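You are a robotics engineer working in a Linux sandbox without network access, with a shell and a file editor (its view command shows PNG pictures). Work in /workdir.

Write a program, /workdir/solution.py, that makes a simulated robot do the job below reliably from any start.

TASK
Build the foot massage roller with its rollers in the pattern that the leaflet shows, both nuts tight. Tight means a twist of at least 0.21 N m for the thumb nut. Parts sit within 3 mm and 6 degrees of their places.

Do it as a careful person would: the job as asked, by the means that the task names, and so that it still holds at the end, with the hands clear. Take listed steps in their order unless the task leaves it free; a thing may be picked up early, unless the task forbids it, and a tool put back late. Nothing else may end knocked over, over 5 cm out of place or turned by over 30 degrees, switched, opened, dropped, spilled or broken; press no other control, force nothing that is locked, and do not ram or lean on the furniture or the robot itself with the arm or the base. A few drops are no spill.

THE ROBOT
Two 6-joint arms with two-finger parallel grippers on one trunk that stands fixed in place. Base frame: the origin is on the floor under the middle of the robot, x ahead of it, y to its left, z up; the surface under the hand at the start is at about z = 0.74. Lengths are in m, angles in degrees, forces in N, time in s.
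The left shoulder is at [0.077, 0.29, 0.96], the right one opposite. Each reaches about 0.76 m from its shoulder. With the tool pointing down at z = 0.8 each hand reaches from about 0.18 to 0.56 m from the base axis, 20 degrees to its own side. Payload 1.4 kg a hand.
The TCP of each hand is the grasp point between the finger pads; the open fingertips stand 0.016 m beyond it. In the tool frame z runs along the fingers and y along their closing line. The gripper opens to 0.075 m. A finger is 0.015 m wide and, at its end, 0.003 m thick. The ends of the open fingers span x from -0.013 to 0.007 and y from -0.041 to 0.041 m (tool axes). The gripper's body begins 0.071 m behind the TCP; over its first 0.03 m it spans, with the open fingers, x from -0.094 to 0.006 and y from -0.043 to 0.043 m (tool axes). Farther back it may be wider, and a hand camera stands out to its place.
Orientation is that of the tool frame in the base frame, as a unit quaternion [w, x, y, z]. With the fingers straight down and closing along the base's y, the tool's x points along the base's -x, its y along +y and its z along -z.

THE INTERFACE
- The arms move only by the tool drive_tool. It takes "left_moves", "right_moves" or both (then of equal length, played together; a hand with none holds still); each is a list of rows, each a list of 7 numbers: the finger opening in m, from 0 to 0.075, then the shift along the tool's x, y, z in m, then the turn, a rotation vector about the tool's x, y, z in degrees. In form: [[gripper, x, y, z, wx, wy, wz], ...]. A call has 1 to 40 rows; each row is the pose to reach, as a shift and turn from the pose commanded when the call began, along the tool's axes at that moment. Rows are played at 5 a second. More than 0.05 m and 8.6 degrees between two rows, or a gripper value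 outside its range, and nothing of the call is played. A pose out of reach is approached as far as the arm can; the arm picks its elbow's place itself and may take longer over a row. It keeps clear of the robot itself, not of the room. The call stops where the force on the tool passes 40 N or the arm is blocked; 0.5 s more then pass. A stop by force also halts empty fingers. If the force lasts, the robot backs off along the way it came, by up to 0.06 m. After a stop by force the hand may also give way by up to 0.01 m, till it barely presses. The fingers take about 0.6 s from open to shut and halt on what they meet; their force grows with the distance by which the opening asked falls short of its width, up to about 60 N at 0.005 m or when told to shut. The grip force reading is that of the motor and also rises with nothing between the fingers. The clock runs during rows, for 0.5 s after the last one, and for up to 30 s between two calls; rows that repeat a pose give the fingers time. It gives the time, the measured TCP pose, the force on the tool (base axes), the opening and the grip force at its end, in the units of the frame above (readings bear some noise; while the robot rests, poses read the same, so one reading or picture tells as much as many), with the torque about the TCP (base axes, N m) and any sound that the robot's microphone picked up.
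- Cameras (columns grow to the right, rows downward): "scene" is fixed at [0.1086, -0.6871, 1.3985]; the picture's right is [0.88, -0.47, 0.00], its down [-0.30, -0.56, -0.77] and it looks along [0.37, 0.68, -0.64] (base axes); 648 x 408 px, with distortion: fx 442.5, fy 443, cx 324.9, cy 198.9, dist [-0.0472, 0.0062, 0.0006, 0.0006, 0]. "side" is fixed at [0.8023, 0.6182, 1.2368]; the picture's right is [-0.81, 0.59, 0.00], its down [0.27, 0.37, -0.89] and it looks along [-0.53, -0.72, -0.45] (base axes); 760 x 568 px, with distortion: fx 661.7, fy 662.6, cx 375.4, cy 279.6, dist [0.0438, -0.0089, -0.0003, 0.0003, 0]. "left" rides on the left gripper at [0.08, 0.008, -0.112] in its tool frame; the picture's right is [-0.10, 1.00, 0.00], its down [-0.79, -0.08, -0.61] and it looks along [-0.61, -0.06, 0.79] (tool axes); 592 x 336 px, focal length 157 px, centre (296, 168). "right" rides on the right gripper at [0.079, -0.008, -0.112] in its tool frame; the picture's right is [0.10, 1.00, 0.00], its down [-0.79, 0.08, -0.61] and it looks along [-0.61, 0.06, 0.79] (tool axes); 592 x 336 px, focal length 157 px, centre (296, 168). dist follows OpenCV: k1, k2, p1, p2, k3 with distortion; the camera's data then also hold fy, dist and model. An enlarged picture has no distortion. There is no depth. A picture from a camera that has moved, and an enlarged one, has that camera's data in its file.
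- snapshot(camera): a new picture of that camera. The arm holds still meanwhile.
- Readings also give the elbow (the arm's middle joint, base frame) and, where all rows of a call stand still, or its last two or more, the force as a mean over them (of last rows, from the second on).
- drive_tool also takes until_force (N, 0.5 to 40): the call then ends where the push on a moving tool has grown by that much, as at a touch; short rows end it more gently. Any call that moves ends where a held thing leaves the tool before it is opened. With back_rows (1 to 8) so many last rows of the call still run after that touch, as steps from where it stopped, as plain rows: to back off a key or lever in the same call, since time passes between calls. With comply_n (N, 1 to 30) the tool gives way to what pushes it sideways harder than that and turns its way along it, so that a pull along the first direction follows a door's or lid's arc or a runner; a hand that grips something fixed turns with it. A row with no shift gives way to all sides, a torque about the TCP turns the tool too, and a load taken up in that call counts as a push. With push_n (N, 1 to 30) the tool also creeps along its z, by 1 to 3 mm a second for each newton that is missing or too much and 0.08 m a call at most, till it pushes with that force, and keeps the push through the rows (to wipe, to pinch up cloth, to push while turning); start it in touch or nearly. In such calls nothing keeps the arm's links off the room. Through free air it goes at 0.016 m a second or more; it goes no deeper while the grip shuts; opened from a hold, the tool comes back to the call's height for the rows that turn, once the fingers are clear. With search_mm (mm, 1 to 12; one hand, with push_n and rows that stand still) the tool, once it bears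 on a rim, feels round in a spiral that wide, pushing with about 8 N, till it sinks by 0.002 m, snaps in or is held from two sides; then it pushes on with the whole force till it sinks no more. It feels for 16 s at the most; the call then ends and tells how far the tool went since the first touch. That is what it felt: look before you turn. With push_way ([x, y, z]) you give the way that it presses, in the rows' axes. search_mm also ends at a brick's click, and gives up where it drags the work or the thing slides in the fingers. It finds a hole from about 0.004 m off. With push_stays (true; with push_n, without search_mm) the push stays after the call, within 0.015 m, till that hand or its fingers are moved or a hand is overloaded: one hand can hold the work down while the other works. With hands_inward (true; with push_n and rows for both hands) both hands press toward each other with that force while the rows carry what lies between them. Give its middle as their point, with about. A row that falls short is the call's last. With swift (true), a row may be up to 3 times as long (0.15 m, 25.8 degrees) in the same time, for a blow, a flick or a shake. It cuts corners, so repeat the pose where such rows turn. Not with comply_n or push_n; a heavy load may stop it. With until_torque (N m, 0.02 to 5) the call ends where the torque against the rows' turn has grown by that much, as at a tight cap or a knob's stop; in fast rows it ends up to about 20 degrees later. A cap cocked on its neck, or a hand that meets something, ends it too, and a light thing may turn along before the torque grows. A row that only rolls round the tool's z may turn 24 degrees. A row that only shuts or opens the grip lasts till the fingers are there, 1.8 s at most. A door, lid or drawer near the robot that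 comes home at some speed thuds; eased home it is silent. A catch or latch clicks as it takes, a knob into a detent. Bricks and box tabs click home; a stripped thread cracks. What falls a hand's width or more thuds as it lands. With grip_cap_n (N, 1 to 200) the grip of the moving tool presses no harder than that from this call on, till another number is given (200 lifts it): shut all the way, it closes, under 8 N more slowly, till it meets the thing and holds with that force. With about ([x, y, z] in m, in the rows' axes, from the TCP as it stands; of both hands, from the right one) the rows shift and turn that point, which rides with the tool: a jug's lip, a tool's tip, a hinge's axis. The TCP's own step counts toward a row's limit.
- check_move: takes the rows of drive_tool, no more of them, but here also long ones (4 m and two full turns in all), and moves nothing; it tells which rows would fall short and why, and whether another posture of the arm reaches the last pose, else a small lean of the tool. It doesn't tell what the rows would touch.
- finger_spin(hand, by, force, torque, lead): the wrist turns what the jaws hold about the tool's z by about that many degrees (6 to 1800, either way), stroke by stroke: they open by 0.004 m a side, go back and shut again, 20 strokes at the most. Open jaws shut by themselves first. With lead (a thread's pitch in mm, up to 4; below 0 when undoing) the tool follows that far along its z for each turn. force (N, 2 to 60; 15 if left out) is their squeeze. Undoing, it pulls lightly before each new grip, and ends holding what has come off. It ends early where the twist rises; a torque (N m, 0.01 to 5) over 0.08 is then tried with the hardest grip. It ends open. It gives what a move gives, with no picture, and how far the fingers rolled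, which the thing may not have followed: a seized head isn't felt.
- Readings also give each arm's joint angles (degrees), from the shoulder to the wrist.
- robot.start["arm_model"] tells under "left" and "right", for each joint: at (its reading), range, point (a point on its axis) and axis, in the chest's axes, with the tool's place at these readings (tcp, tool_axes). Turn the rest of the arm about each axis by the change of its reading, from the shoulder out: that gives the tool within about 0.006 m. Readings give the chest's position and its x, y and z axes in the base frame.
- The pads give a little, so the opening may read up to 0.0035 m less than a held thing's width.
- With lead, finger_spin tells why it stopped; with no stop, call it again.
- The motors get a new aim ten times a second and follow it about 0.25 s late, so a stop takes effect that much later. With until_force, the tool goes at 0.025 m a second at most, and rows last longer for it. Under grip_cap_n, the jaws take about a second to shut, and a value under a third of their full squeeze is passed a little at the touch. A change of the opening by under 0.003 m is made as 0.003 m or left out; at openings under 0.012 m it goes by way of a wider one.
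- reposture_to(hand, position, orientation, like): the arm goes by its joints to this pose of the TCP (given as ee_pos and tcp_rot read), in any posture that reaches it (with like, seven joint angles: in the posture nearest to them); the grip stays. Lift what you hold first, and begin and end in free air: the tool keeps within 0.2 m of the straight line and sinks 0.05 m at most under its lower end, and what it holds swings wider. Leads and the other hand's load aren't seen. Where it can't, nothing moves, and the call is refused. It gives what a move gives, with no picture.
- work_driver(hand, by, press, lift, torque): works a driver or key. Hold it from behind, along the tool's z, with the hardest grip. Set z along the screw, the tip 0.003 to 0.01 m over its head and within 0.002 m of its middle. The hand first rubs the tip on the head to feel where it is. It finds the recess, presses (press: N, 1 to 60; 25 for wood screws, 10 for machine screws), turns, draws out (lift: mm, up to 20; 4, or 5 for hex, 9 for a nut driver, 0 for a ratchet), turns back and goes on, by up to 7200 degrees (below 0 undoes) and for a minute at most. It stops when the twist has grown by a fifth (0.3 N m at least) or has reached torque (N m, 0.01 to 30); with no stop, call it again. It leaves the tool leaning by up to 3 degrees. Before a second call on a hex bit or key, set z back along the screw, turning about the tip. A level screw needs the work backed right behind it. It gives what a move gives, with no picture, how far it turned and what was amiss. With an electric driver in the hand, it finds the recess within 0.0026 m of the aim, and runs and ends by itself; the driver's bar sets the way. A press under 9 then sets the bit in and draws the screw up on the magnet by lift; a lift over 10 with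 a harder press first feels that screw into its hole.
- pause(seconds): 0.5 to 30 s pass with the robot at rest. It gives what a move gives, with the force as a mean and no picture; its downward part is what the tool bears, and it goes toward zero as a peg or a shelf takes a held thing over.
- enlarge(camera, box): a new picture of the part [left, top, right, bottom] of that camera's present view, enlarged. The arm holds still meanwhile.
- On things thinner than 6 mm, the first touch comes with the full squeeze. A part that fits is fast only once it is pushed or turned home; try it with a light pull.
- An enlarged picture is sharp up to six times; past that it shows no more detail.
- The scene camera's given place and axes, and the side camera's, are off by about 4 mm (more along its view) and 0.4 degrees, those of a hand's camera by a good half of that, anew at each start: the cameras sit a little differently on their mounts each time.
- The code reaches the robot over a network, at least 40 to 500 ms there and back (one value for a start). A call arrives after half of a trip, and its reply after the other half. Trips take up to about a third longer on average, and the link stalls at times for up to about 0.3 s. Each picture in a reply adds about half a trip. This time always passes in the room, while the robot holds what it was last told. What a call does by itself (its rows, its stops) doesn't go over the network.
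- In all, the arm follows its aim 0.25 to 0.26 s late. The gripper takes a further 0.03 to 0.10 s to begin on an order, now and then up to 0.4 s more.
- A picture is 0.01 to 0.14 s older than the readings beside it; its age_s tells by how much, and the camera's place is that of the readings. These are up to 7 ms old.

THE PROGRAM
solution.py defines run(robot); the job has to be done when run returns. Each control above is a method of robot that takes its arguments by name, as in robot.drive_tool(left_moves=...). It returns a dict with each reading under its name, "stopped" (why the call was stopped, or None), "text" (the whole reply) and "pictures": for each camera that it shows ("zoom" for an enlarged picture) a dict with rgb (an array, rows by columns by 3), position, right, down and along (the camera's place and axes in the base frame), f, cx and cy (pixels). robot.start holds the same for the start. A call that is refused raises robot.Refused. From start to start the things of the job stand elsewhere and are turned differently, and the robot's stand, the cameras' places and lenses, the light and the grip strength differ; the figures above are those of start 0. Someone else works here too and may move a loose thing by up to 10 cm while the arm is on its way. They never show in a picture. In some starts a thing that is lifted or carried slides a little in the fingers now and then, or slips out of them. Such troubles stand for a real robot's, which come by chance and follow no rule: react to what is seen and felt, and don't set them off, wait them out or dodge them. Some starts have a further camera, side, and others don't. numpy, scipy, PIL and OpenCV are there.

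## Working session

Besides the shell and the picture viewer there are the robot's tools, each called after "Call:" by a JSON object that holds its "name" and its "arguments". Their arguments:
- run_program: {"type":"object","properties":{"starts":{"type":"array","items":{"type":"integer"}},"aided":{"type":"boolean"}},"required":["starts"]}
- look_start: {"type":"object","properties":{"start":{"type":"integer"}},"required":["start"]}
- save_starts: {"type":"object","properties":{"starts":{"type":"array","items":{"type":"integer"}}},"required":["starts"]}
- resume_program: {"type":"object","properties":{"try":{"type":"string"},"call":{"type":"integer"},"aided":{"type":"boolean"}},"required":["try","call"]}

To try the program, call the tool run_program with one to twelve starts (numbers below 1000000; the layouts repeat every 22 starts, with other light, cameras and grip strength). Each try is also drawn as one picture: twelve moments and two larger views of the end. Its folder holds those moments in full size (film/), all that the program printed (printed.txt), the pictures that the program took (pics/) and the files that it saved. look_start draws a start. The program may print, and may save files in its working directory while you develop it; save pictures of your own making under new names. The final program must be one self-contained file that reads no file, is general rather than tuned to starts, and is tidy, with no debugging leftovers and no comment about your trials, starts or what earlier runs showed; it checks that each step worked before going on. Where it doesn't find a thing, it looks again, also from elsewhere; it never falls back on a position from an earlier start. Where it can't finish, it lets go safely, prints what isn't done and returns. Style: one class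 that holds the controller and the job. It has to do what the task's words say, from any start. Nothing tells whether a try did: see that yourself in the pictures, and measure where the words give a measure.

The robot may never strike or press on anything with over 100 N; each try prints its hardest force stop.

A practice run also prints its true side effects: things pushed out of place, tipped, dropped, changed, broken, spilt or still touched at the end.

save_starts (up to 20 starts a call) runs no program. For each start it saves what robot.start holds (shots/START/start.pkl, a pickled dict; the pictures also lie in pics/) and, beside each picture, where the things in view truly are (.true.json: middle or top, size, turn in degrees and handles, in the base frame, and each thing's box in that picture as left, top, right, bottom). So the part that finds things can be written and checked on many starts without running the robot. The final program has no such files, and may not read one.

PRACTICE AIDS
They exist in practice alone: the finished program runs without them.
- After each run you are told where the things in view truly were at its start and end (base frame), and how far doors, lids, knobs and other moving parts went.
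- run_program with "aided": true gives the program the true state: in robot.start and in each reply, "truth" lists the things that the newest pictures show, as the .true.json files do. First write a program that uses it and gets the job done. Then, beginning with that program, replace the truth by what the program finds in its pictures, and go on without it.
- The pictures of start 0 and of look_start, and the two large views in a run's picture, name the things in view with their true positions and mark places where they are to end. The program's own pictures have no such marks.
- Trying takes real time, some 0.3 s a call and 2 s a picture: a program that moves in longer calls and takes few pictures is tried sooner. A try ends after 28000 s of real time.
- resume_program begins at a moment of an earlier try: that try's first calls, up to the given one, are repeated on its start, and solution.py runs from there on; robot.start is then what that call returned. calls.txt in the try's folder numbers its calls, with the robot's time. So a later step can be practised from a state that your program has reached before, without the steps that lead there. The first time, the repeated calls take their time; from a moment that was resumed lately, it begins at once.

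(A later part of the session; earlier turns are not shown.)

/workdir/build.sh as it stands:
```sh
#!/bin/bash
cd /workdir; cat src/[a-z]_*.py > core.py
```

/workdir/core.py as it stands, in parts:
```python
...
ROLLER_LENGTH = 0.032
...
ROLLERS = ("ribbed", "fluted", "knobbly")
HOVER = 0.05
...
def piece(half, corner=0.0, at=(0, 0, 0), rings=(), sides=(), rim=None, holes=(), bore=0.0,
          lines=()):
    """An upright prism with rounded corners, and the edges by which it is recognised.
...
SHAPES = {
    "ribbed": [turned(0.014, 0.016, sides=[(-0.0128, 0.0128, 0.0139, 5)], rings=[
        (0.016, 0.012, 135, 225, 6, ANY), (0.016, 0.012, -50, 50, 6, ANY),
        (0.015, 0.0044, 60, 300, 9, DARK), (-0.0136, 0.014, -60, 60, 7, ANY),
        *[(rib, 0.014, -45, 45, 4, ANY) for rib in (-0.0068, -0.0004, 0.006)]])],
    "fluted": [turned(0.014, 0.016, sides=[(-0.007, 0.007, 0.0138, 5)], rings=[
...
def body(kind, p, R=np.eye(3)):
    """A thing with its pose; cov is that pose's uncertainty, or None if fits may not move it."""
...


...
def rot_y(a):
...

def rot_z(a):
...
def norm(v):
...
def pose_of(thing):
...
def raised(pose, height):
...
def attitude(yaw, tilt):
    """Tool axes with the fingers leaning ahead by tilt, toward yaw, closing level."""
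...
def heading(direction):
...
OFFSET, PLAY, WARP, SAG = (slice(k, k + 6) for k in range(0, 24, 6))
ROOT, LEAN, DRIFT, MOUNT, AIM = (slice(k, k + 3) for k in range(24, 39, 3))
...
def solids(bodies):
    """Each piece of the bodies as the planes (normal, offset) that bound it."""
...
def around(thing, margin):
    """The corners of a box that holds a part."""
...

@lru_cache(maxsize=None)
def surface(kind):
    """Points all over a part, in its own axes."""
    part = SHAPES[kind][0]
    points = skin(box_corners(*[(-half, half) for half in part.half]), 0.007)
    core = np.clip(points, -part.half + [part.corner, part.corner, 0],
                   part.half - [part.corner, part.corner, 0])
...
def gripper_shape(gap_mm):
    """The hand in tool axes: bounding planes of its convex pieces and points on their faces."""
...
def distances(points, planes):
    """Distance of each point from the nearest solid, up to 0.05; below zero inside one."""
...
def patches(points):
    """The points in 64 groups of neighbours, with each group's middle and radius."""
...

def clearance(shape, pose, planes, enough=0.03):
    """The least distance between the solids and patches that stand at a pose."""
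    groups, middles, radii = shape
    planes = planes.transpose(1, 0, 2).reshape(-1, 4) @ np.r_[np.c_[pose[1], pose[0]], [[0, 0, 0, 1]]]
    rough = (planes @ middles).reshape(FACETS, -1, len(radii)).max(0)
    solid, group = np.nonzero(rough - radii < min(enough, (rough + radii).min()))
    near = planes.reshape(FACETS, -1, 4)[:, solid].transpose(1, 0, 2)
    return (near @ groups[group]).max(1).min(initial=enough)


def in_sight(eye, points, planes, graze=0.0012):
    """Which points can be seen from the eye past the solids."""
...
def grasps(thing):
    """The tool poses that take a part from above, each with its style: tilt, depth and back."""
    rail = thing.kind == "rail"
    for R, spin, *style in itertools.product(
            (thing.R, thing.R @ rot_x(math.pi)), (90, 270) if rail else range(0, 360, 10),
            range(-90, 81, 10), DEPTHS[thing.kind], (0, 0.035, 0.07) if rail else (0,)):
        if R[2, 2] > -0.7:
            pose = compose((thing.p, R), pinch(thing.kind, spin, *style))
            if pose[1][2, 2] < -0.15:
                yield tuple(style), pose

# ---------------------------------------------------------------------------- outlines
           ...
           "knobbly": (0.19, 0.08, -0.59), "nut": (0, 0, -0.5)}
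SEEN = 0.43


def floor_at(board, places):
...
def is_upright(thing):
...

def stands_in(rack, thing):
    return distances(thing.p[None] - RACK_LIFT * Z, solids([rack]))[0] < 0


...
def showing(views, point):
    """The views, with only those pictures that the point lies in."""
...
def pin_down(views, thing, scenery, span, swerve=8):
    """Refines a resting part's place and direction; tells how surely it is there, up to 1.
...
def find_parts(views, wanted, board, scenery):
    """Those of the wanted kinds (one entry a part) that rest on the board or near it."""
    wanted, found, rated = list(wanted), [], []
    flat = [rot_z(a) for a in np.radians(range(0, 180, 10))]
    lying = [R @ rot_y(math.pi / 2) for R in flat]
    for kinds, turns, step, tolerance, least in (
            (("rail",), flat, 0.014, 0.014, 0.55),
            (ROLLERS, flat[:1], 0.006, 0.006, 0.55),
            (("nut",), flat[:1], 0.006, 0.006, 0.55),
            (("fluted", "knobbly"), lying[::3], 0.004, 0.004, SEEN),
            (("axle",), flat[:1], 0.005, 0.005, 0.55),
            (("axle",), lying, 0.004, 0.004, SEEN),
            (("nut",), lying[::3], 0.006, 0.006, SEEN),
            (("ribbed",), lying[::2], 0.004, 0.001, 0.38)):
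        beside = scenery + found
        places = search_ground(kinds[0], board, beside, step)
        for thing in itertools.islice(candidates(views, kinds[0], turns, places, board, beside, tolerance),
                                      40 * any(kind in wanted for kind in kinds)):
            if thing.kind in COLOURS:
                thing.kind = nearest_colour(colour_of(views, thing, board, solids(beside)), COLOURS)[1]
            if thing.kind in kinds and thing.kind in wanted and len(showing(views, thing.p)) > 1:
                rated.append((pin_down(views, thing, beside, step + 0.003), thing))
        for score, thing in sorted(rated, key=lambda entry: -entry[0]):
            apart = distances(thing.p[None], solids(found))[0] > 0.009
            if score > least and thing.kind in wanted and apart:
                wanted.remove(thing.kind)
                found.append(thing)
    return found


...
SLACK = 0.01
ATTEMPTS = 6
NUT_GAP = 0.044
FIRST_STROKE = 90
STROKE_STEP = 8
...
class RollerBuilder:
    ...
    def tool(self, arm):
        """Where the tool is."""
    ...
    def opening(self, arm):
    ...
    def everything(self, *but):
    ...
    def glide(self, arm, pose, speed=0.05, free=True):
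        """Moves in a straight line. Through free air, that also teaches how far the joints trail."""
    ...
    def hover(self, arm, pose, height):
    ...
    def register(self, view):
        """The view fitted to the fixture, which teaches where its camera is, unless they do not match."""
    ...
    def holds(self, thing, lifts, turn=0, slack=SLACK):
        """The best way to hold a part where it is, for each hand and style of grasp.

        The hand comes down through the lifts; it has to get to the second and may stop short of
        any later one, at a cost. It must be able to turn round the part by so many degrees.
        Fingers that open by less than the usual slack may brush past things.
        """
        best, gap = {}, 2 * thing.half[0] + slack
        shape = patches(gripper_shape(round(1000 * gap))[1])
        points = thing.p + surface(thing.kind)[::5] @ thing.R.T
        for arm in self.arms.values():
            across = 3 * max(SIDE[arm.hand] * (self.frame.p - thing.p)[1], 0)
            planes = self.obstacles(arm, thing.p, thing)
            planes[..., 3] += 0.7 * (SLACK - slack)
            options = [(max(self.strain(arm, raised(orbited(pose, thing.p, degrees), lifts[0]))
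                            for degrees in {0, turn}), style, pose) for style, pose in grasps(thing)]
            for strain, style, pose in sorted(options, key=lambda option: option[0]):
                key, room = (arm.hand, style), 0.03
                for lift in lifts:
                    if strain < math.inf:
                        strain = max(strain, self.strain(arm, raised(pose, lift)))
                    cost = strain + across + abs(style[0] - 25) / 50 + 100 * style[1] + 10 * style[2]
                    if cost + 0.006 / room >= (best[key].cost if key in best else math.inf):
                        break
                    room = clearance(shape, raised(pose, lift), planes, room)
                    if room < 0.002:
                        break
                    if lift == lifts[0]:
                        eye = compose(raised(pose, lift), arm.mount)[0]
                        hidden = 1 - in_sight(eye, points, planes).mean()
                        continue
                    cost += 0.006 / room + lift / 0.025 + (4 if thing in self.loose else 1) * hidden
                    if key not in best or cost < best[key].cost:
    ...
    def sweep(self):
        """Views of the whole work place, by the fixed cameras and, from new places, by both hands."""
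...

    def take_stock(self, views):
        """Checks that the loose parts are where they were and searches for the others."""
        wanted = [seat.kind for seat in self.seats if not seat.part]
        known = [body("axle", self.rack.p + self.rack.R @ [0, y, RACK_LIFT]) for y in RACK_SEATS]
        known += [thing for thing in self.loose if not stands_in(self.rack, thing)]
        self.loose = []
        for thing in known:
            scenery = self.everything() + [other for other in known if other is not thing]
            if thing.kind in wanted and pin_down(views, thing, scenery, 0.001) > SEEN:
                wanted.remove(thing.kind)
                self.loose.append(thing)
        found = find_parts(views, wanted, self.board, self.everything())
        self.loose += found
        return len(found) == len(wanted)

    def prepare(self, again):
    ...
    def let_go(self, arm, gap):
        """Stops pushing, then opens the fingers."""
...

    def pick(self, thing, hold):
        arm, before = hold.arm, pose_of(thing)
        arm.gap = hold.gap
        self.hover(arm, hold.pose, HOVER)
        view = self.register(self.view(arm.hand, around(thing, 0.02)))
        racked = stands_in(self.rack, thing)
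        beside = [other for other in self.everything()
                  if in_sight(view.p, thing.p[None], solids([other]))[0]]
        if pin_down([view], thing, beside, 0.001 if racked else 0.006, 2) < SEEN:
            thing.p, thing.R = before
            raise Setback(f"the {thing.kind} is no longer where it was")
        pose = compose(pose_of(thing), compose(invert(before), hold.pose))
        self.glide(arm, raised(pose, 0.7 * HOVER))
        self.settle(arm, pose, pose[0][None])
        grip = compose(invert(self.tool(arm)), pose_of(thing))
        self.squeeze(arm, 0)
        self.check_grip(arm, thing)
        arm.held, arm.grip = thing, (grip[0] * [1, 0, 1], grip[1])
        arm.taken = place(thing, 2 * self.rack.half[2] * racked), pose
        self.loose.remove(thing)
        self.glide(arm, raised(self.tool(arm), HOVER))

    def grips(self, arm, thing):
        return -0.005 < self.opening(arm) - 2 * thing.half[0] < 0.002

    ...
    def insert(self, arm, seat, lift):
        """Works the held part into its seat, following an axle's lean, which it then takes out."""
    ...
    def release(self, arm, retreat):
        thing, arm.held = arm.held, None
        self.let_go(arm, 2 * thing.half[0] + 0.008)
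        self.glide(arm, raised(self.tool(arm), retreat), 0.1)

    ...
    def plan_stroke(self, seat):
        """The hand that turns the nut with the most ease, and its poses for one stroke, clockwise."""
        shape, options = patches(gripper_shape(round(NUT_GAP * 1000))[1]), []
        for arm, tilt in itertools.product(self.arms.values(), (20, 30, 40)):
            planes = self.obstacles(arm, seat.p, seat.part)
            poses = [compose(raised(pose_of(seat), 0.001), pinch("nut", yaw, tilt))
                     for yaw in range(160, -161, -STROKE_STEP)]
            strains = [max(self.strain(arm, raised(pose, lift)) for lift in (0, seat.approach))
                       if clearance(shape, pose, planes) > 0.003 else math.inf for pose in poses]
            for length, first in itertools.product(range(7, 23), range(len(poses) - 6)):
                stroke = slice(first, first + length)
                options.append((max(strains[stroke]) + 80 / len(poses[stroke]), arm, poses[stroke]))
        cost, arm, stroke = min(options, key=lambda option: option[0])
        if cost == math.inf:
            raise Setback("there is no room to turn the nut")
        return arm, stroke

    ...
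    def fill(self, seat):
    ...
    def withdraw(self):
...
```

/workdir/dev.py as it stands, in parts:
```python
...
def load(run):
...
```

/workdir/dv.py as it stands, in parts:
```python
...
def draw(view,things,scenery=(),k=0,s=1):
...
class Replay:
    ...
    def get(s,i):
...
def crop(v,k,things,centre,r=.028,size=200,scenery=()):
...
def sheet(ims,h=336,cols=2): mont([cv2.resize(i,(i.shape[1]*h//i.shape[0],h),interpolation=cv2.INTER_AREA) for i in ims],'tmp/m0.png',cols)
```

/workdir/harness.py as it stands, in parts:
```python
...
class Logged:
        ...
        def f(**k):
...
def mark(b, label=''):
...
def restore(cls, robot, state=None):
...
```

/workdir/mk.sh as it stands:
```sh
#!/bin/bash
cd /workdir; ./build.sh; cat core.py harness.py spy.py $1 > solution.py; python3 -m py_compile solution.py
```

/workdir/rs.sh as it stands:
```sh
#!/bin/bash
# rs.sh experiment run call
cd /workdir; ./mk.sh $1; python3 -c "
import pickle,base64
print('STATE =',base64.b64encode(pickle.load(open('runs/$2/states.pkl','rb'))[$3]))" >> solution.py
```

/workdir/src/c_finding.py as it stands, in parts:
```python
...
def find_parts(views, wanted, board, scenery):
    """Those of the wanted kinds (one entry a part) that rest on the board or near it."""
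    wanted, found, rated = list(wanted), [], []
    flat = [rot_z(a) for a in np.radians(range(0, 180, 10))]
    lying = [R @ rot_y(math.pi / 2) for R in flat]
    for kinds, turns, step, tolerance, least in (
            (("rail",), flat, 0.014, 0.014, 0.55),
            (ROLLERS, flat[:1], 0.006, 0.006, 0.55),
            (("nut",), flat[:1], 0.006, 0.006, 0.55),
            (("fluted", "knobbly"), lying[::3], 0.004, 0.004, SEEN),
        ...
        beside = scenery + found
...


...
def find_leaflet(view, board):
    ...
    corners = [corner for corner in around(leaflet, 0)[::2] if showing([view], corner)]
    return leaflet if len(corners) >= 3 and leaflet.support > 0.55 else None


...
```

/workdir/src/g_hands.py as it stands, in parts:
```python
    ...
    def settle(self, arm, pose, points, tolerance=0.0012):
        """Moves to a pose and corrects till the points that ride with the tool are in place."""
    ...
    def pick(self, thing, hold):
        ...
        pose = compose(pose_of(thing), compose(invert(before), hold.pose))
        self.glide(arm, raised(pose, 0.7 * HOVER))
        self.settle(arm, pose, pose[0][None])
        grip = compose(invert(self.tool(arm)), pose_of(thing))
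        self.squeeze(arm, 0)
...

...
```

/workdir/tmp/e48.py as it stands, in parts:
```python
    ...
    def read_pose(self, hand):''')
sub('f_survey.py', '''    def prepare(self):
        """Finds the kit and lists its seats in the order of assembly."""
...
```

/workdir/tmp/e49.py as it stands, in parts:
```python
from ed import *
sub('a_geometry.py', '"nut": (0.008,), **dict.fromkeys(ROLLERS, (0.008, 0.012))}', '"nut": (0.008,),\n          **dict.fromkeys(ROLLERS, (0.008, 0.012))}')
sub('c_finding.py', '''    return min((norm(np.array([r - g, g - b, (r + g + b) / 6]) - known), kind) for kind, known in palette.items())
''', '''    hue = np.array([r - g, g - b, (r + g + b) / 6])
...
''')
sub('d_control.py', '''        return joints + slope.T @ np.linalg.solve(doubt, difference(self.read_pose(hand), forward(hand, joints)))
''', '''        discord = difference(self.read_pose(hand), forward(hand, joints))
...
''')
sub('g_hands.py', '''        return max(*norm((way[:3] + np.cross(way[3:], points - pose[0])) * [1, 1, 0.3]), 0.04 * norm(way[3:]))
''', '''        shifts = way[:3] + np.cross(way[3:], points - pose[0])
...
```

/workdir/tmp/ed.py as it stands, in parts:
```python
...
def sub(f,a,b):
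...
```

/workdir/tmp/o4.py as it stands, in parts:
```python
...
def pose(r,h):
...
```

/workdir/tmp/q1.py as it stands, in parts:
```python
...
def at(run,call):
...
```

View /workdir/tmp/m0.png

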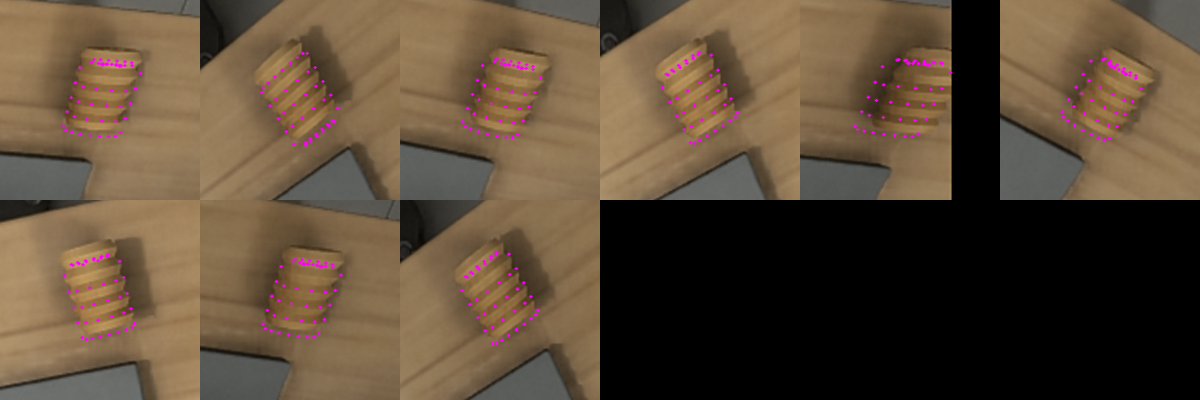

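```bash
cd /workdir; cat > tmp/w3.py <<'E'
import sys; sys.path.insert(0,'tmp')
from q1 import *
SHAPES['leaflet'].append(piece((0.1485, 0.21, 0.003), at=(0.1485, 0, -0.004)))
b=at('038_start440004',183)
for s in b.seats[:15]: s.part=body(s.kind,s.p,s.R)
print(b.frame.R[:,0], [(k,np.degrees(a.errors[OFFSET]),a.errors[MOUNT]*1e3,np.degrees(a.errors[AIM])) for k,a in b.arms.items()])
views=b.sweep()
t=body('ribbed',(.2064,.3482,.754),rot_z(.02)@rot_y(math.pi/2))
sheet([draw(v,b.fixture+[t],b.everything()) for v in views[2:6]]+[draw(views[-1],b.fixture+[t]+[f for f in b.furniture if f.kind=='leaflet'],b.everything(),k) for k in (2,3)],380,2)
E
./py tmp/w3.py
```

```text
[1.   0.01 0.  ] [('left', array([ 0.04,  0.63,  0.87,  1.04,  1.15, -0.01]), array([ 1.18,  2.96, -1.91]), array([ 0.06,  0.  , -0.03])), ('right', array([ 0.65, -0.39,  0.7 , -3.48, -1.54, -1.93]), array([ 1.43, -0.19,  5.91]), array([0.04, 0.26, 0.06]))]
```

View /workdir/tmp/m0.png

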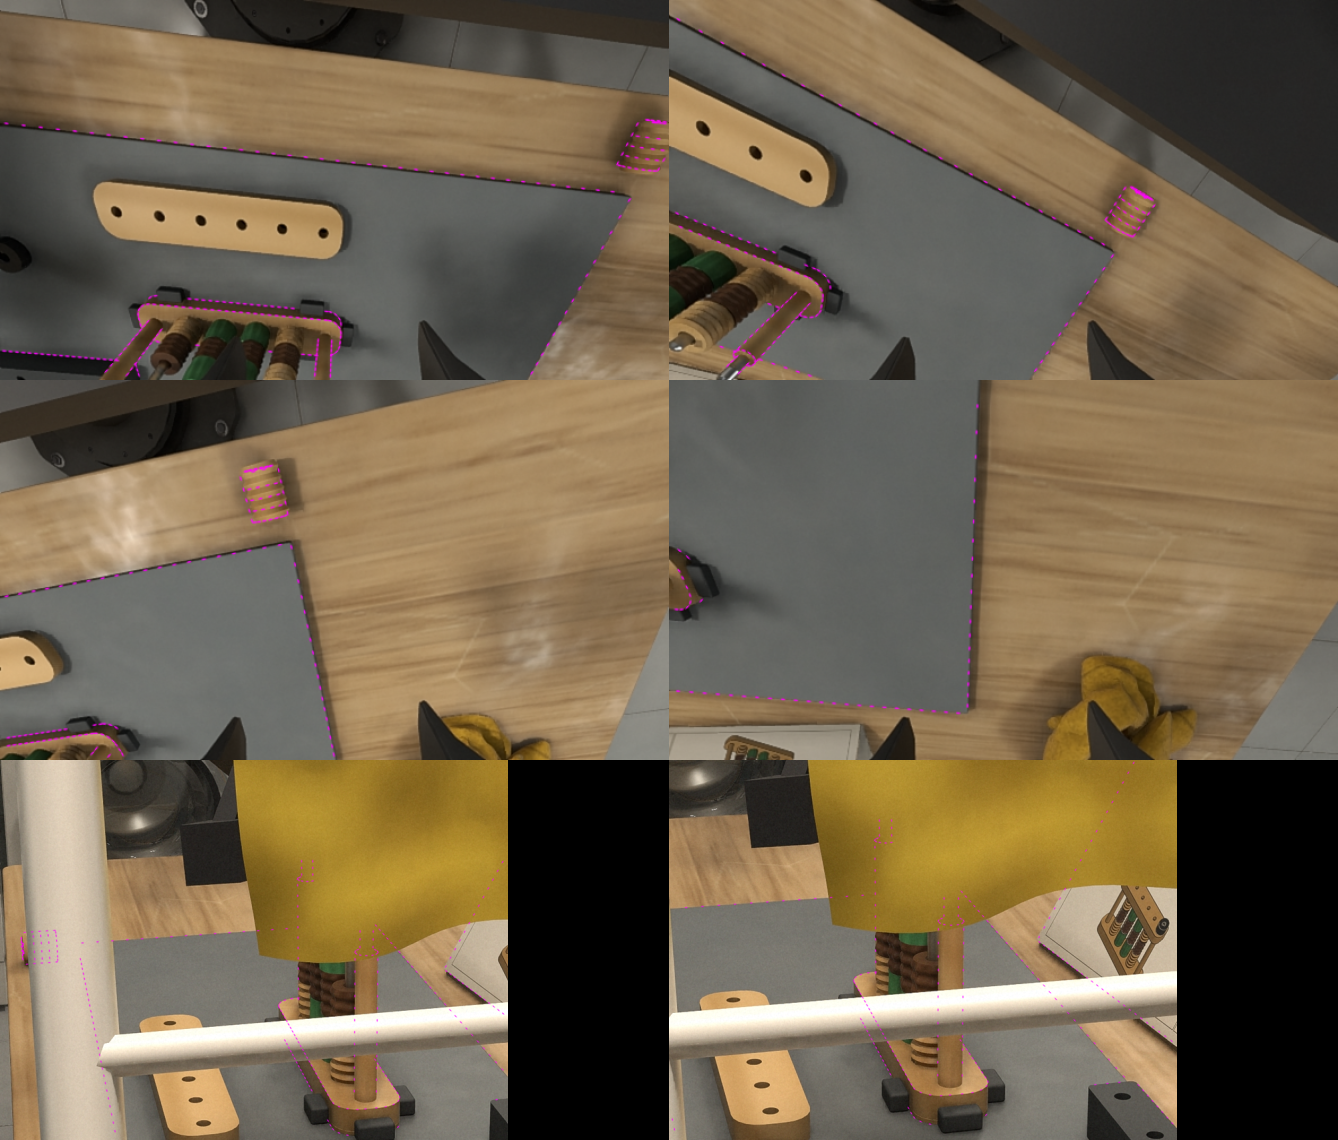

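```bash
cd /workdir; cp -r src tmp/src_v1; cat tmp/ed.py; cat > tmp/e50.py <<'E'
from ed import *
sub('a_geometry', '''    """The tool poses that take a part from above, each with its style: tilt, depth and back."""
''', '''    """The tool poses that take a part from above, each with its style: tilt, depth, back, width.

    A roller that lies can also be taken by its ends.
    """
''')
sub('a_geometry', '''                yield tuple(style), pose
''', '''                yield (*style, width(thing, pose)), pose
    if thing.kind in ROLLERS and not is_upright(thing):
        for turn, tilt in itertools.product((-90, 90), range(-40, 61, 10)):
            R = attitude(heading(thing.R[:, 2]) + turn, tilt)
            yield (tilt, 0.008, 0, ROLLER_LENGTH), (thing.p - R @ [-0.003, 0, 0.008], R)


def width(thing, pose):
    """How wide a part is between the fingers of a tool at this pose."""
    return 2 * thing.half[2 if abs(pose[1][:, 1] @ thing.R[:, 2]) > 0.7 else 0]
''')
sub('e_job', '''        best, gap = {}, 2 * thing.half[0] + slack
        shape = patches(gripper_shape(round(1000 * gap))[1])
        points = thing.p + surface(thing.kind)[::5] @ thing.R.T
''', '''        best, points = {}, thing.p + surface(thing.kind)[::5] @ thing.R.T
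''')
sub('e_job', '''                key, room = (arm.hand, style), 0.03
''', '''                key, room, gap = (arm.hand, style), 0.03, style[3] + slack
''')
sub('e_job', "room = clearance(shape, raised(pose, lift), planes, room)", "room = clearance(gripper_patches(gap), raised(pose, lift), planes, room)")
sub('a_geometry', '''def clearance(shape''', '''@lru_cache(maxsize=None)
def gripper_patches(gap):
    return patches(gripper_shape(round(1000 * gap))[1])


def clearance(shape''')
sub('g_hands', "shape, options = patches(gripper_shape(round(NUT_GAP * 1000))[1]), []", "shape, options = gripper_patches(NUT_GAP), []")
sub('g_hands', "self.opening(arm) - 2 * thing.half[0] < 0.002", "self.opening(arm) - width(thing, self.tool(arm)) < 0.002")
sub('g_hands', "self.let_go(arm, 2 * thing.half[0] + 0.008)", "self.let_go(arm, width(thing, self.tool(arm)) + 0.008)")
sub('g_hands', '''    def pick(self, thing, hold):
        arm, before = hold.arm, pose_of(thing)
        arm.gap = hold.gap
        self.hover(arm, hold.pose, HOVER)
        view = self.register(self.view(arm.hand, around(thing, 0.02)))
        racked = stands_in(self.rack, thing)
        beside = [other for other in self.everything()
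                  if in_sight(view.p, thing.p[None], solids([other]))[0]]
        if pin_down([view], thing, beside, 0.001 if racked else 0.006, 2) < SEEN:
''', '''    def pick(self, thing, hold):
        arm, before, racked = hold.arm, pose_of(thing), stands_in(self.rack, thing)
        if self.examine(thing, hold) < SEEN:
''')
sub('f_survey', '''    def take_stock(self, views):
        """Checks that the loose parts are where they were and searches for the others."""
''', '''    def examine(self, thing, hold):
        """Looks at a part from right over it and refines its place; tells how surely it is there."""
        hold.arm.gap = hold.gap
        self.hover(hold.arm, hold.pose, HOVER)
        view = self.register(self.view(hold.arm.hand, around(thing, 0.02)))
        beside = [other for other in self.everything()
                  if in_sight(view.p, thing.p[None], solids([other]))[0]]
        return pin_down([view], thing, beside, 0.001 if stands_in(self.rack, thing) else 0.006, 2)

    def take_stock(self, views):
        """Checks that the loose parts are where they were and searches for the others.

        What only faintly resembles a missing part gets a closer look. Tells if all are found.
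        """
''')
sub('f_survey', '''        found = find_parts(views, wanted, self.board, self.everything())
        self.loose += found
        return len(found) == len(wanted)
''', '''        found, doubtful, missing = find_parts(views, wanted, self.board, self.everything())
        self.loose += found
        for thing in doubtful[:CLOSER_LOOKS]:
            if thing.kind in missing and is_apart(thing, self.loose):
                holds = self.holds(thing, (HOVER, HOVER / 2)).values()
                if holds and self.examine(thing, min(holds, key=lambda hold: hold.cost)) > WELL_SEEN:
                    missing.remove(thing.kind)
                    self.loose.append(thing)
        return not missing
''')
sub('c_finding', '''    """Those of the wanted kinds (one entry a part) that rest on the board or near it."""
''', '''    """Searches on the board and near it for the wanted kinds (one entry a part).

    Gives the parts found, the doubtful finds with the likeliest first, and the kinds still missing.
    """
''')
sub('c_finding', '''        for score, thing in sorted(rated, key=lambda entry: -entry[0]):
            apart = distances(thing.p[None], solids(found))[0] > 0.009
            if score > least and thing.kind in wanted and apart:
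                wanted.remove(thing.kind)
                found.append(thing)
    return found
''', '''        rated.sort(key=lambda entry: -entry[0])
        for score, thing in rated:
            if score > least and thing.kind in wanted and is_apart(thing, found):
                wanted.remove(thing.kind)
                found.append(thing)
    return found, [thing for _, thing in rated if thing.kind in wanted and is_apart(thing, found)], wanted
''')
sub('c_finding', '''def stands_in(''', '''def is_apart(thing, others):
    return distances(thing.p[None], solids(others))[0] > 0.009


def stands_in(''')
sub('c_finding', "SEEN = 0.43\n", "SEEN = 0.43\nWELL_SEEN = 0.5\n")
sub('d_control', "ATTEMPTS = 6\n", "ATTEMPTS = 6\nCLOSER_LOOKS = 4\n")
E
cd tmp; python3 e50.py; cd ..; ./build.sh; grep -n "width" core.py
```

```text
import sys
def sub(f,a,b):
    s=open('/workdir/src/'+f).read()
    assert s.count(a)==1,(f,s.count(a),a[:60])
    open('/workdir/src/'+f,'w').write(s.replace(a,b))
def between(f,a,z,b):
    s=open('/workdir/src/'+f).read();i=s.index(a);j=s.index(z,i) if z else len(s)
    open('/workdir/src/'+f,'w').write(s[:i]+b+s[j:])
708:        for width in reach * np.array([1, 0.5, 0.25, 0.12, 0.12]):
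709:            outlier = ((miss - rows @ step) / np.hypot(width, 1.5 * noise)) ** 2Traceback (most recent call last):
  File "/workdir/tmp/e50.py", line 2, in <module>
    sub('a_geometry', '''    """The tool poses that take a part from above, each with its style: tilt, depth and back."""
    ~~~^^^^^^^^^^^^^^^^^^^^^^^^^^^^^^^^^^^^^^^^^^^^^^^^^^^^^^^^^^^^^^^^^^^^^^^^^^^^^^^^^^^^^^^^^^^^^^^^^^^^^^^^^^^^^^^^^^
    ''', '''    """The tool poses that take a part from above, each with its style: tilt, depth, back, width.
    ^^^^^^^^^^^^^^^^^^^^^^^^^^^^^^^^^^^^^^^^^^^^^^^^^^^^^^^^^^^^^^^^^^^^^^^^^^^^^^^^^^^^^^^^^^^^^^^^^^^^^^^^^
    ...<2 lines>...
        """
        ^^^
    ''')
    ^^^^
  File "/workdir/tmp/ed.py", line 3, in sub
    s=open('/workdir/src/'+f).read()
      ~~~~^^^^^^^^^^^^^^^^^^^
FileNotFoundError: [Errno 2] No such file or directory: '/workdir/src/a_geometry'
```

```bash
cd /workdir/tmp; sed -i -E "s/sub\('([a-g]_[a-z]+)'/sub('\1.py'/; s/width\(thing/breadth(thing/g; s/back, width\./back, breadth./" e50.py; python3 e50.py; cd ..; ./build.sh; cat > tmp/w4.py <<'E'
import sys; sys.path.insert(0,'tmp')
from q1 import *
# false-candidate scores from close views
import re,random
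S=[]
for f in sorted(glob.glob('runs/03[34]*/notes.txt')):
    run=f.split('/')[1]
    for l in open(f):
      m=re.match(r'(\d+) t\d+ choose (\d+) (\w+) LYING \[(.*?)\] (\w+)',l)
      if not m: continue
      call=int(m[1]);St=pickle.load(open(f'runs/{run}/states.pkl','rb'))
      if call not in St: continue
      b=at(run,call);R=b.robot;p=np.array(m[4].split(),float)+b.frame.p
      t=min(b.loose,key=lambda t:norm(t.p-p))
      while R.get(R.i+1)[0]=='drive_tool': b.reading=R.drive_tool()
      v=b.register(b.view(m[5],around(t,.02)))
      true=pin_down([v],t,b.everything(t),.006,2);F=[]
      for dy in (-.1,-.075,-.05,.05,.075,.1):
        for kind,a in (('ribbed',0),('knobbly',0),('knobbly',1.57)):
          u=body(kind,t.p+dy*Y,rot_z(a)@rot_y(math.pi/2))
          if showing([v],u.p) and is_apart(u,b.loose): F.append(pin_down([v],u,b.everything(),.006,2))
      print(run,t.kind,round(true,2),np.sort(F)[-3:],flush=True)
E
./py tmp/w4.py
```

```text
033_start46 ribbed 0.69 [0.21 0.23 0.38]
033_start46 ribbed 0.63 [0.38 0.43 0.46]
033_start50 knobbly 0.72 [0.32 0.33 0.41]
033_start50 knobbly 0.59 [0.11 0.12 0.33]
033_start59 fluted 0.8 [0.21 0.21 0.25]
033_start59 nut 0.6 [0.38 0.41 0.44]
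033_start66 axle 0.38 [0.25 0.26 0.27]
033_start67 axle 0.4 [0.2  0.21 0.22]
033_start70 axle 0.38 [0.18 0.22 0.24]
033_start71 axle 0.41 [0.25 0.27 0.33]
033_start73 knobbly 0.64 [0.23 0.29 0.3 ]
033_start73 ribbed 0.37 [0.19 0.22 0.22]
033_start77 fluted 0.78 [0.28 0.31 0.38]
033_start77 ribbed 0.63 [0.34 0.36 0.37]
033_start80 axle 0.39 [0.19 0.31 0.36]
034_start100 knobbly 0.73 [0.23 0.38 0.42]
034_start100 ribbed 0.59 [0.17 0.18 0.22]
034_start102 ribbed 0.74 [0.45 0.48 0.52]
034_start102 ribbed 0.74 [0.31 0.32 0.54]
034_start103 fluted 0.76 [0.22 0.29 0.31]
034_start103 nut 0.65 [0.46 0.5  0.51]
034_start46 knobbly 0.59 [0.25 0.25 0.28]
034_start46 ribbed 0.62 [0.31 0.35 0.36]
034_start46 fluted 0.81 [0.25 0.26 0.33]
034_start46 fluted 0.77 [0.19 0.28 0.31]
034_start46 ribbed 0.69 [0.22 0.23 0.29]
034_start50 knobbly 0.71 [0.29 0.33 0.35]
034_start50 knobbly 0.57 [0.13 0.15 0.4 ]
034_start66 axle 0.51 [0.4  0.42 0.42]
034_start66 knobbly 0.88 [0.26 0.26 0.27]
034_start66 fluted 0.79 [0.27 0.29 0.41]
034_start71 knobbly 0.69 [0.13 0.15 0.16]
034_start71 fluted 0.76 [0.06 0.08 0.2 ]
034_start74 fluted 0.71 [0.2  0.22 0.33]
034_start74 ribbed 0.58 [0.22 0.22 0.26]
034_start77 fluted 0.8 [0.23 0.26 0.31]
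034_start77 ribbed 0.66 [0.35 0.35 0.36]
034_start80 axle 0.73 [0.18 0.22 0.22]
034_start80 ribbed 0.62 [0.28 0.29 0.33]
034_start80 ribbed 0.74 [0.27 0.32 0.32]
034_start91 knobbly 0.57 [0.21 0.23 0.26]
```

```bash
cd /workdir; tail -2 runs/037_start770007/calls.txt runs/038_start440004/calls.txt 2>/dev/null || (tail -n2 runs/037_start770007/calls.txt; tail -n2 runs/038_start440004/calls.txt); cat x4.py; sed -i 's/^WELL_SEEN = 0.5$/WELL_SEEN = 0.55/; s/, 0.55),$/, WELL_SEEN),/; s/leaflet.support > 0.55/leaflet.support > WELL_SEEN/' src/c_finding.py; grep -n WELL_SEEN src/*.py; cat > x11.py <<'E'
def main(robot):
    b = restore(B, robot)
    n = 11 if len(b.loose) == 8 else 15
    for s in b.seats[:n]: s.part = body(s.kind, s.p, s.R)
    b.fill(b.seats[n]); b.withdraw(); mark(b, 'DONE')
E
./rs.sh x11.py 037_start770007 268
```

```text
901 1485.9 s enlarge
902 1486.4 s enlarge
941 1260.1 s enlarge
942 1260.3 s enlarge
def main(robot):
    b = restore(B, robot)
    todo = [s for s in b.seats if not s.part]
    if todo[0].kind == 'rail':
        b.free_hands(); b.reseat_rollers(b.sweep()); todo = todo[:2]
    else: todo = todo[:2]
    for s in todo: b.fill(s)
    b.withdraw()
src/c_finding.py:11:WELL_SEEN = 0.55
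src/c_finding.py:151:            (("rail",), flat, 0.014, 0.014, WELL_SEEN),
src/c_finding.py:152:            (ROLLERS, flat[:1], 0.006, 0.006, WELL_SEEN),
src/c_finding.py:153:            (("nut",), flat[:1], 0.006, 0.006, WELL_SEEN),
src/c_finding.py:155:            (("axle",), flat[:1], 0.005, 0.005, WELL_SEEN),
src/c_finding.py:198:    return leaflet if len(corners) >= 3 and leaflet.support > WELL_SEEN else None
src/f_survey.py:73:                if holds and self.examine(thing, min(holds, key=lambda hold: hold.cost)) > WELL_SEEN:
```

Call:
{"name": "resume_program", "arguments": {"try": "037_start770007", "call": 902, "aided": true}}

```text
start 770007: the program ran to its end; ended at 1645 s after 97 calls; force stops 0; side effects: none; picture: runs/039_start770007/film.png
truly, at the start (base frame, m): roller axle middle [0.48, -0.27, 0.814], turned -90.0 degrees; roller axle middle [0.48, -0.318, 0.814], turned -90.0 degrees; roller axle middle [0.48, -0.366, 0.814], turned -90.0 degrees; roller axle middle [0.48, -0.414, 0.814], turned -90.0 degrees; ribbed roller middle [0.21, 0.118, 0.754], turned -87.0 degrees; fluted roller middle [0.385, 0.145, 0.768], turned -132.0 degrees; fluted roller middle [0.252, -0.288, 0.768], turned -147.0 degrees; ribbed roller middle [0.484, 0.031, 0.768], turned -163.0 degrees; knobbly roller middle [0.26, 0.063, 0.768], turned 118.0 degrees; knobbly roller middle [0.31, 0.047, 0.768], turned -96.0 degrees; knobbly roller middle [0.42, -0.299, 0.768], turned -86.0 degrees; knobbly roller middle [0.418, 0.237, 0.754], turned 0.0 degrees; ribbed roller middle [0.336, 0.204, 0.768], turned 130.0 degrees; fluted roller middle [0.499, -0.049, 0.768], turned -78.0 degrees; fluted roller middle [0.353, -0.383, 0.768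], turned 71.0 degrees; ribbed roller middle [0.496, 0.191, 0.768], turned 42.0 degrees
truly, at the end (base frame, m): roller axle middle [0.4, -0.103, 0.817], turned -70.0 degrees; roller axle middle [0.399, -0.069, 0.817], turned -70.0 degrees; roller axle middle [0.4, -0.137, 0.817], turned -59.0 degrees; roller axle middle [0.399, -0.172, 0.817], turned -78.0 degrees; ribbed roller middle [0.21, 0.118, 0.754], turned -87.0 degrees; fluted roller middle [0.385, 0.145, 0.768], turned -132.0 degrees; fluted roller middle [0.252, -0.288, 0.768], turned -147.0 degrees; ribbed roller middle [0.4, -0.069, 0.786], turned 149.0 degrees; knobbly roller middle [0.4, -0.137, 0.818], turned 124.0 degrees; knobbly roller middle [0.4, -0.103, 0.818], turned -125.0 degrees; knobbly roller middle [0.399, -0.069, 0.818], turned 9.0 degrees; knobbly roller middle [0.398, -0.171, 0.818], turned -163.0 degrees; ribbed roller middle [0.336, 0.204, 0.768], turned 130.0 degrees; fluted roller middle [0.4, -0.137, 0.786], turned -62.0 degrees; fluted roller middle [0.399, -0.103, 0.786], turned 156.0 degrees; ribbed roller middle [0.399, -0.171, 0.786], turned 4.0 degrees
calls 97 real 329 cpu 22
```

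```bash
cd /workdir; cut -c1-150 runs/039_start770007/notes.txt
```

```text
0 t1486 MARK 11
0 t1486 NOTE nochoice
0 t1486 NOTE nochoice
0 t1486 NOTE nochoice
0 t1486 NOTE nochoice
0 t1486 NOTE nochoice
0 t1486 NOTE nochoice
0 t1486 NOTE nochoice
0 t1486 choose S knobbly LYING [ 0.11  0.41 -0.02] left (-20, 0.008, 0, 0.032) 4.54 3.54 0.00 -90
12 t1516  settle 11.21 8 1.11
13 t1517 pick 0.48 26.20 
13 t1517 SETBACK the knobbly is not between the fingers
13 t1517 MARK setback
58 t1578 part knobbly False 0.23 0.39 380 [-2.1  -0.44 -2.05  1.42  0.51  0.  ]
58 t1578 stock True 8 8
58 t1578 choose 11 knobbly up [ 0.11  0.41 -0.01] left (40, 0.008, 0, np.float64(0.028)) 3.19 4.33 0.01 -70
61 t1591 reg left 0.41 0.41 0.41 0.00
66 t1600  settle 10.69 4 1.19
68 t1604 pick 0.82 27.00 [ 1.23  6.34  0.02 -0.    0.    0.  ]
68 t1604 MARK held
73 t1610  seen ['le', 'ri', 'sc', 'si'] [ 0.8   4.68  1.45 -0.55 -0.52  0.1 ] 80 0.79
76 t1617  settle 12.57 3 0.94
80 t1617  seen ['le', 'ri', 'sc', 'si'] [-0.33 -0.14 -0.93  0.76  0.72  0.01] 96 0.81
81 t1620  settle 1.61 1 1.16
81 t1620  empty 0.18 0.36
82 t1623  lower 68.00 True  off [ 0.1  -0.85 67.83] lag [ 0.3   0.31 -0.17 -0.12 -0.    0.  ] [0.7, -0.7, 1.0] 27.00
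83 t1625  lower 43.00 True  off [ 0.79 -0.92 45.38] lag [ 0.37 -0.51  2.36 -0.15 -0.2   0.03] [0.2, 0.3, 1.1] 27.00
85 t1629  lower 18.00 True pushed off [ 0.77  0.09 16.2 ] lag [-0.35  0.49 -1.79  0.06 -0.07  0.1 ] [-0.5, -0.1, 1.5] 27.00
87 t1632  lower 12.00 True pushed off [ 0.65  0.46 11.7 ] lag [-0.16  0.26 -0.29  0.13 -0.    0.01] [1.0, -2.8, 0.3] 27.00
89 t1634  settle 1.19 2 0.58
96 t1639 part knobbly True 0.63 0.84 106 [-1.26 -0.37  0.29  0.18  0.01 -0.  ]
97 t1645 MARK DONE
```

```bash
cd /workdir; cat > tmp/w5.py <<'E'
import sys; sys.path.insert(0,'tmp')
from q1 import *
run='039_start770007'
b=at(run,0);R=b.robot
t=[t for t in b.loose if t.kind=='knobbly'][0]
while R.get(R.i+1)[0]=='drive_tool': b.reading=R.drive_tool()
v0=b.view('left',around(t,.02));v=b.register(v0);print(v.trusted,getattr(v,'support',None),(v.p-v0.p)*1e3)
ims=[draw(v,b.fixture+[t],b.everything()),crop(v,1,[t],t.p,.05,336)]
p=t.p;print(pin_down([v],t,b.everything(t),.006,2),(t.p-p)*1e3,t.R[:,2])
ims.append(crop(v,1,[t],t.p,.05,336))
for i in range(R.i+1,15):
    n,k,r=R.get(i);b.reading=r;print(i,n,b.tool(b.arms['left'])[0]*1e3,r['left_wrist_force'],r['left_finger_gap'])
sheet(ims,336,3)
E
./py tmp/w5.py
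```

```text
False None [0. 0. 0.]
0.4779677341490043 [-1.1   2.15  0.01] [ 0.99 -0.13  0.  ]
4 drive_tool [502.96 287.13 792.55] [-4.5, 1.1, 1.4] 0.042
5 drive_tool [505.58 289.62 760.18] [-3.8, -0.2, 4.8] 0.042
6 drive_tool [505.21 290.12 760.86] [-2.4, 0.5, -0.7] 0.042
7 drive_tool [509.64 288.44 762.  ] [-2.1, -0.3, 0.5] 0.042
8 drive_tool [506.51 289.53 760.95] [3.4, -2.9, 1.0] 0.0422
9 drive_tool [507.63 289.24 760.98] [-0.9, 0.1, -1.1] 0.042
10 drive_tool [507.83 290.66 760.82] [0.7, -0.9, -2.3] 0.042
11 drive_tool [507.73 289.52 761.39] [-0.4, -0.5, -2.4] 0.042
12 drive_tool [507.91 290.66 761.1 ] [0.3, -0.4, -1.3] 0.042
13 drive_tool [508.12 290.55 761.41] [-1.5, 0.1, 0.2] 0.0262
14 drive_tool [507.97 289.65 761.  ] [-0.3, 1.0, 0.7] 0.0262
```

View /workdir/tmp/m0.png

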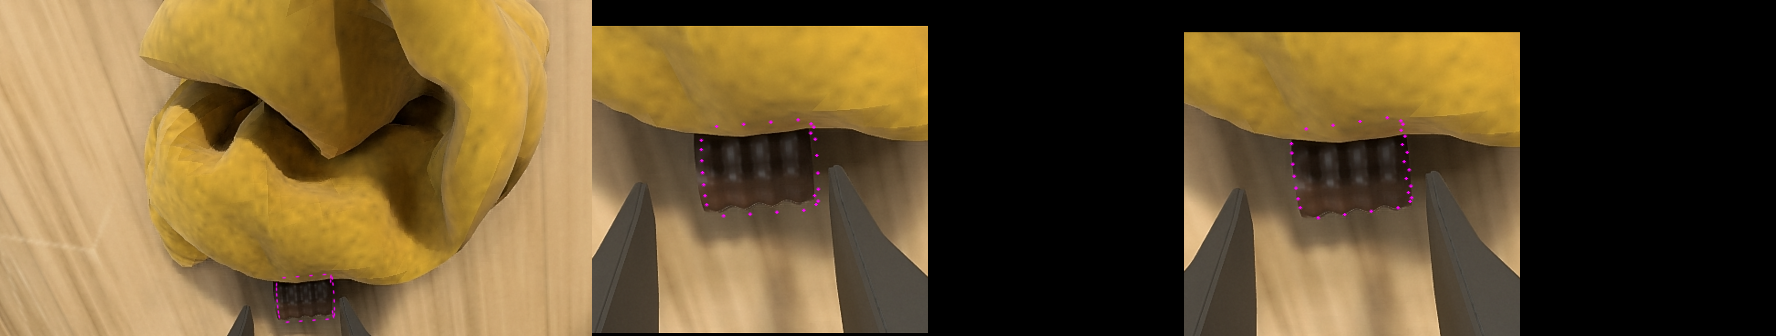

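```bash
cd /workdir/tmp; cat > e51.py <<'E'
from ed import *
sub('g_hands.py', '''        self.glide(arm, raised(pose, 0.7 * HOVER))
        self.settle(arm, pose, pose[0][None])
''', '''        for goal, tolerance in ((raised(pose, 0.7 * HOVER), 0.0025), (pose, 0.0012)):
            self.settle(arm, goal, goal[0][None], tolerance)
''')
E
python3 e51.py; cd ..; ./rs.sh x11.py 037_start770007 268
```

```text
(no output)
```

Call:
{"name": "resume_program", "arguments": {"try": "037_start770007", "call": 902}}

```text
start 770007: the program ran to its end; ended at 1763 s after 161 calls; force stops 0; side effects: none; picture: runs/040_start770007/film.png
truly, at the start (base frame, m): roller axle middle [0.48, -0.27, 0.814], turned -90.0 degrees; roller axle middle [0.48, -0.318, 0.814], turned -90.0 degrees; roller axle middle [0.48, -0.366, 0.814], turned -90.0 degrees; roller axle middle [0.48, -0.414, 0.814], turned -90.0 degrees; ribbed roller middle [0.21, 0.118, 0.754], turned -87.0 degrees; fluted roller middle [0.385, 0.145, 0.768], turned -132.0 degrees; fluted roller middle [0.252, -0.288, 0.768], turned -147.0 degrees; ribbed roller middle [0.484, 0.031, 0.768], turned -163.0 degrees; knobbly roller middle [0.26, 0.063, 0.768], turned 118.0 degrees; knobbly roller middle [0.31, 0.047, 0.768], turned -96.0 degrees; knobbly roller middle [0.42, -0.299, 0.768], turned -86.0 degrees; knobbly roller middle [0.418, 0.237, 0.754], turned 0.0 degrees; ribbed roller middle [0.336, 0.204, 0.768], turned 130.0 degrees; fluted roller middle [0.499, -0.049, 0.768], turned -78.0 degrees; fluted roller middle [0.353, -0.383, 0.768], turned 71.0 degrees; ribbed roller middle [0.496, 0.191, 0.768], turned 42.0 degrees
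truly, at the end (base frame, m): roller axle middle [0.4, -0.103, 0.817], turned -70.0 degrees; roller axle middle [0.399, -0.069, 0.817], turned -70.0 degrees; roller axle middle [0.4, -0.137, 0.817], turned -59.0 degrees; roller axle middle [0.4, -0.171, 0.817], turned -78.0 degrees; ribbed roller middle [0.21, 0.118, 0.754], turned -87.0 degrees; fluted roller middle [0.385, 0.145, 0.768], turned -132.0 degrees; fluted roller middle [0.252, -0.288, 0.768], turned -147.0 degrees; ribbed roller middle [0.4, -0.068, 0.786], turned 149.0 degrees; knobbly roller middle [0.4, -0.138, 0.818], turned 125.0 degrees; knobbly roller middle [0.4, -0.103, 0.818], turned -125.0 degrees; knobbly roller middle [0.399, -0.069, 0.818], turned 8.0 degrees; knobbly roller middle [0.4, -0.171, 0.818], turned 149.0 degrees; ribbed roller middle [0.336, 0.204, 0.768], turned 130.0 degrees; fluted roller middle [0.4, -0.137, 0.786], turned -62.0 degrees; fluted roller middle [0.4, -0.103, 0.786], turned 156.0 degrees; ribbed roller middle [0.4, -0.171, 0.786], turned 4.0 degrees
calls 161 real 474 cpu 47
```

```bash
cd /workdir; grep -v nochoice runs/040_start770007/notes.txt | cut -c1-130; ./rs.sh x11.py 038_start440004 267
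```

```text
0 t1486 MARK 11
0 t1486 choose S knobbly LYING [ 0.11  0.41 -0.02] left (-20, 0.008, 0, 0.032) 4.54 3.54 0.00 -90
3 t1502 pick 0.36 42.00 
3 t1502 SETBACK the knobbly is no longer where it was
3 t1502 MARK setback
46 t1562 part knobbly False 0.24 0.41 367 [-2.45 -0.54 -1.83  1.    0.04  0.  ]
46 t1562 stock True 8 8
46 t1562 choose S knobbly LYING [ 0.11  0.41 -0.02] left (-10, 0.008, 0, 0.032) 4.76 3.31 0.00 -90
49 t1583 pick 0.30 42.00 
49 t1583 SETBACK the knobbly is no longer where it was
49 t1583 MARK setback
92 t1643 part knobbly False 0.26 0.43 377 [-0.65 -0.72  1.02  1.12 -1.01 -0.  ]
92 t1643 stock True 8 8
92 t1643 choose S knobbly LYING [ 0.11  0.41 -0.02] left (20, 0.008, 0, 0.032) 4.78 3.79 0.00 -90
95 t1665 reg left 0.55 0.55 0.55 3.58
99 t1672  settle 10.92 4 2.02
104 t1678  settle 9.79 5 0.76
106 t1682 pick 0.60 31.70 [-1.58 -3.29  0.    0.   -0.    1.5 ]
106 t1682 MARK held
113 t1697 choose 11 knobbly LYING [-0.12  0.26 -0.  ] left (70, 0.008, 0, np.float64(0.028)) 3.41 5.51 0.04 -10
118 t1706  settle 4.88 2 1.49
124 t1714  settle 10.58 6 0.77
126 t1717 pick 0.72 26.60 [ 0.33 -4.53  0.01  0.   -0.    1.47]
126 t1717 MARK held
131 t1723  seen ['le', 'ri', 'sc', 'si'] [-0.4   1.99 -1.71  0.2   0.54  0.13] 102 0.76
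139 t1735  settle 6.04 8 1.21
143 t1735  seen ['le', 'ri', 'sc', 'si'] [-2.51 -1.   -1.14 -0.05  0.34 -0.27] 104 0.84
144 t1739  settle 1.78 1 0.85
144 t1739  empty 0.13 0.26
145 t1741  lower 68.00 True  off [-2.33 -0.21 70.09] lag [-0.66  0.08  2.1  -0.17 -0.19 -0.03] [0.0, 0.3, 0.8] 26.60
146 t1744  lower 43.00 True  off [-2.58  0.67 44.39] lag [-0.74  0.54  1.44  0.05  0.02  0.  ] [0.7, 0.0, 2.2] 26.40
147 t1745  lower 36.00 True  off [-2.85  0.59 38.05] lag [-0.41 -0.19  2.09 -0.05 -0.01 -0.05] [0.0, -1.0, 1.8] 26.40
153 t1752  settle 3.88 6 0.73
160 t1756 part knobbly True 0.67 0.88 108 [ 0.44  0.24  0.3  -0.05  0.04 -0.  ]
161 t1763 MARK DONE
```

Call:
{"name": "resume_program", "arguments": {"try": "038_start440004", "call": 942}}

```text
start 440004: the program ran to its end; ended at 1731 s after 261 calls; force stops 0; side effects: none; picture: runs/041_start440004/film.png
truly, at the start (base frame, m): roller axle middle [0.48, -0.12, 0.814], turned -90.0 degrees; roller axle middle [0.48, -0.168, 0.814], turned -90.0 degrees; roller axle middle [0.48, -0.216, 0.814], turned -90.0 degrees; roller axle middle [0.48, -0.264, 0.814], turned -90.0 degrees; ribbed roller middle [0.502, 0.243, 0.768], turned 11.0 degrees; fluted roller middle [0.423, 0.234, 0.768], turned -13.0 degrees; fluted roller middle [0.258, -0.209, 0.768], turned -163.0 degrees; ribbed roller middle [0.211, 0.349, 0.754], turned 93.0 degrees; knobbly roller middle [0.436, 0.323, 0.768], turned -78.0 degrees; knobbly roller middle [0.388, 0.321, 0.768], turned -112.0 degrees; knobbly roller middle [0.368, -0.24, 0.768], turned 8.0 degrees; knobbly roller middle [0.21, 0.223, 0.754], turned 93.0 degrees; ribbed roller middle [0.301, 0.342, 0.768], turned -112.0 degrees; fluted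 roller middle [0.435, 0.175, 0.768], turned 5.0 degrees; fluted roller middle [0.432, -0.166, 0.768], turned -46.0 degrees; ribbed roller middle [0.51, 0.308, 0.768], turned 132.0 degrees
truly, at the end (base frame, m): roller axle middle [0.399, -0.022, 0.817], turned -98.0 degrees; roller axle middle [0.399, 0.013, 0.817], turned -76.0 degrees; roller axle middle [0.399, 0.046, 0.817], turned -77.0 degrees; roller axle middle [0.399, 0.08, 0.817], turned -32.0 degrees; ribbed roller middle [0.399, 0.08, 0.786], turned -69.0 degrees; fluted roller middle [0.399, 0.046, 0.786], turned -103.0 degrees; fluted roller middle [0.399, 0.013, 0.85], turned -124.0 degrees; ribbed roller middle [0.211, 0.349, 0.754], turned 93.0 degrees; knobbly roller middle [0.4, 0.046, 0.818], turned -168.0 degrees; knobbly roller middle [0.399, 0.08, 0.818], turned 159.0 degrees; knobbly roller middle [0.4, 0.012, 0.818], turned 82.0 degrees; knobbly roller middle [0.399, -0.023, 0.818], turned 5.0 degrees; ribbed roller middle [0.399, 0.079, 0.85], turned 118.0 degrees; fluted roller middle [0.399, 0.045, 0.85], turned -65.0 degrees; fluted roller middle [0.4, 0.012, 0.786], turned 11.0 degrees; ribbed roller middle [0.399, -0.022, 0.786], turned 42.0 degrees
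Setback('6 attempts to fit the ribbed have failed')
calls 261 real 532 cpu 141
```

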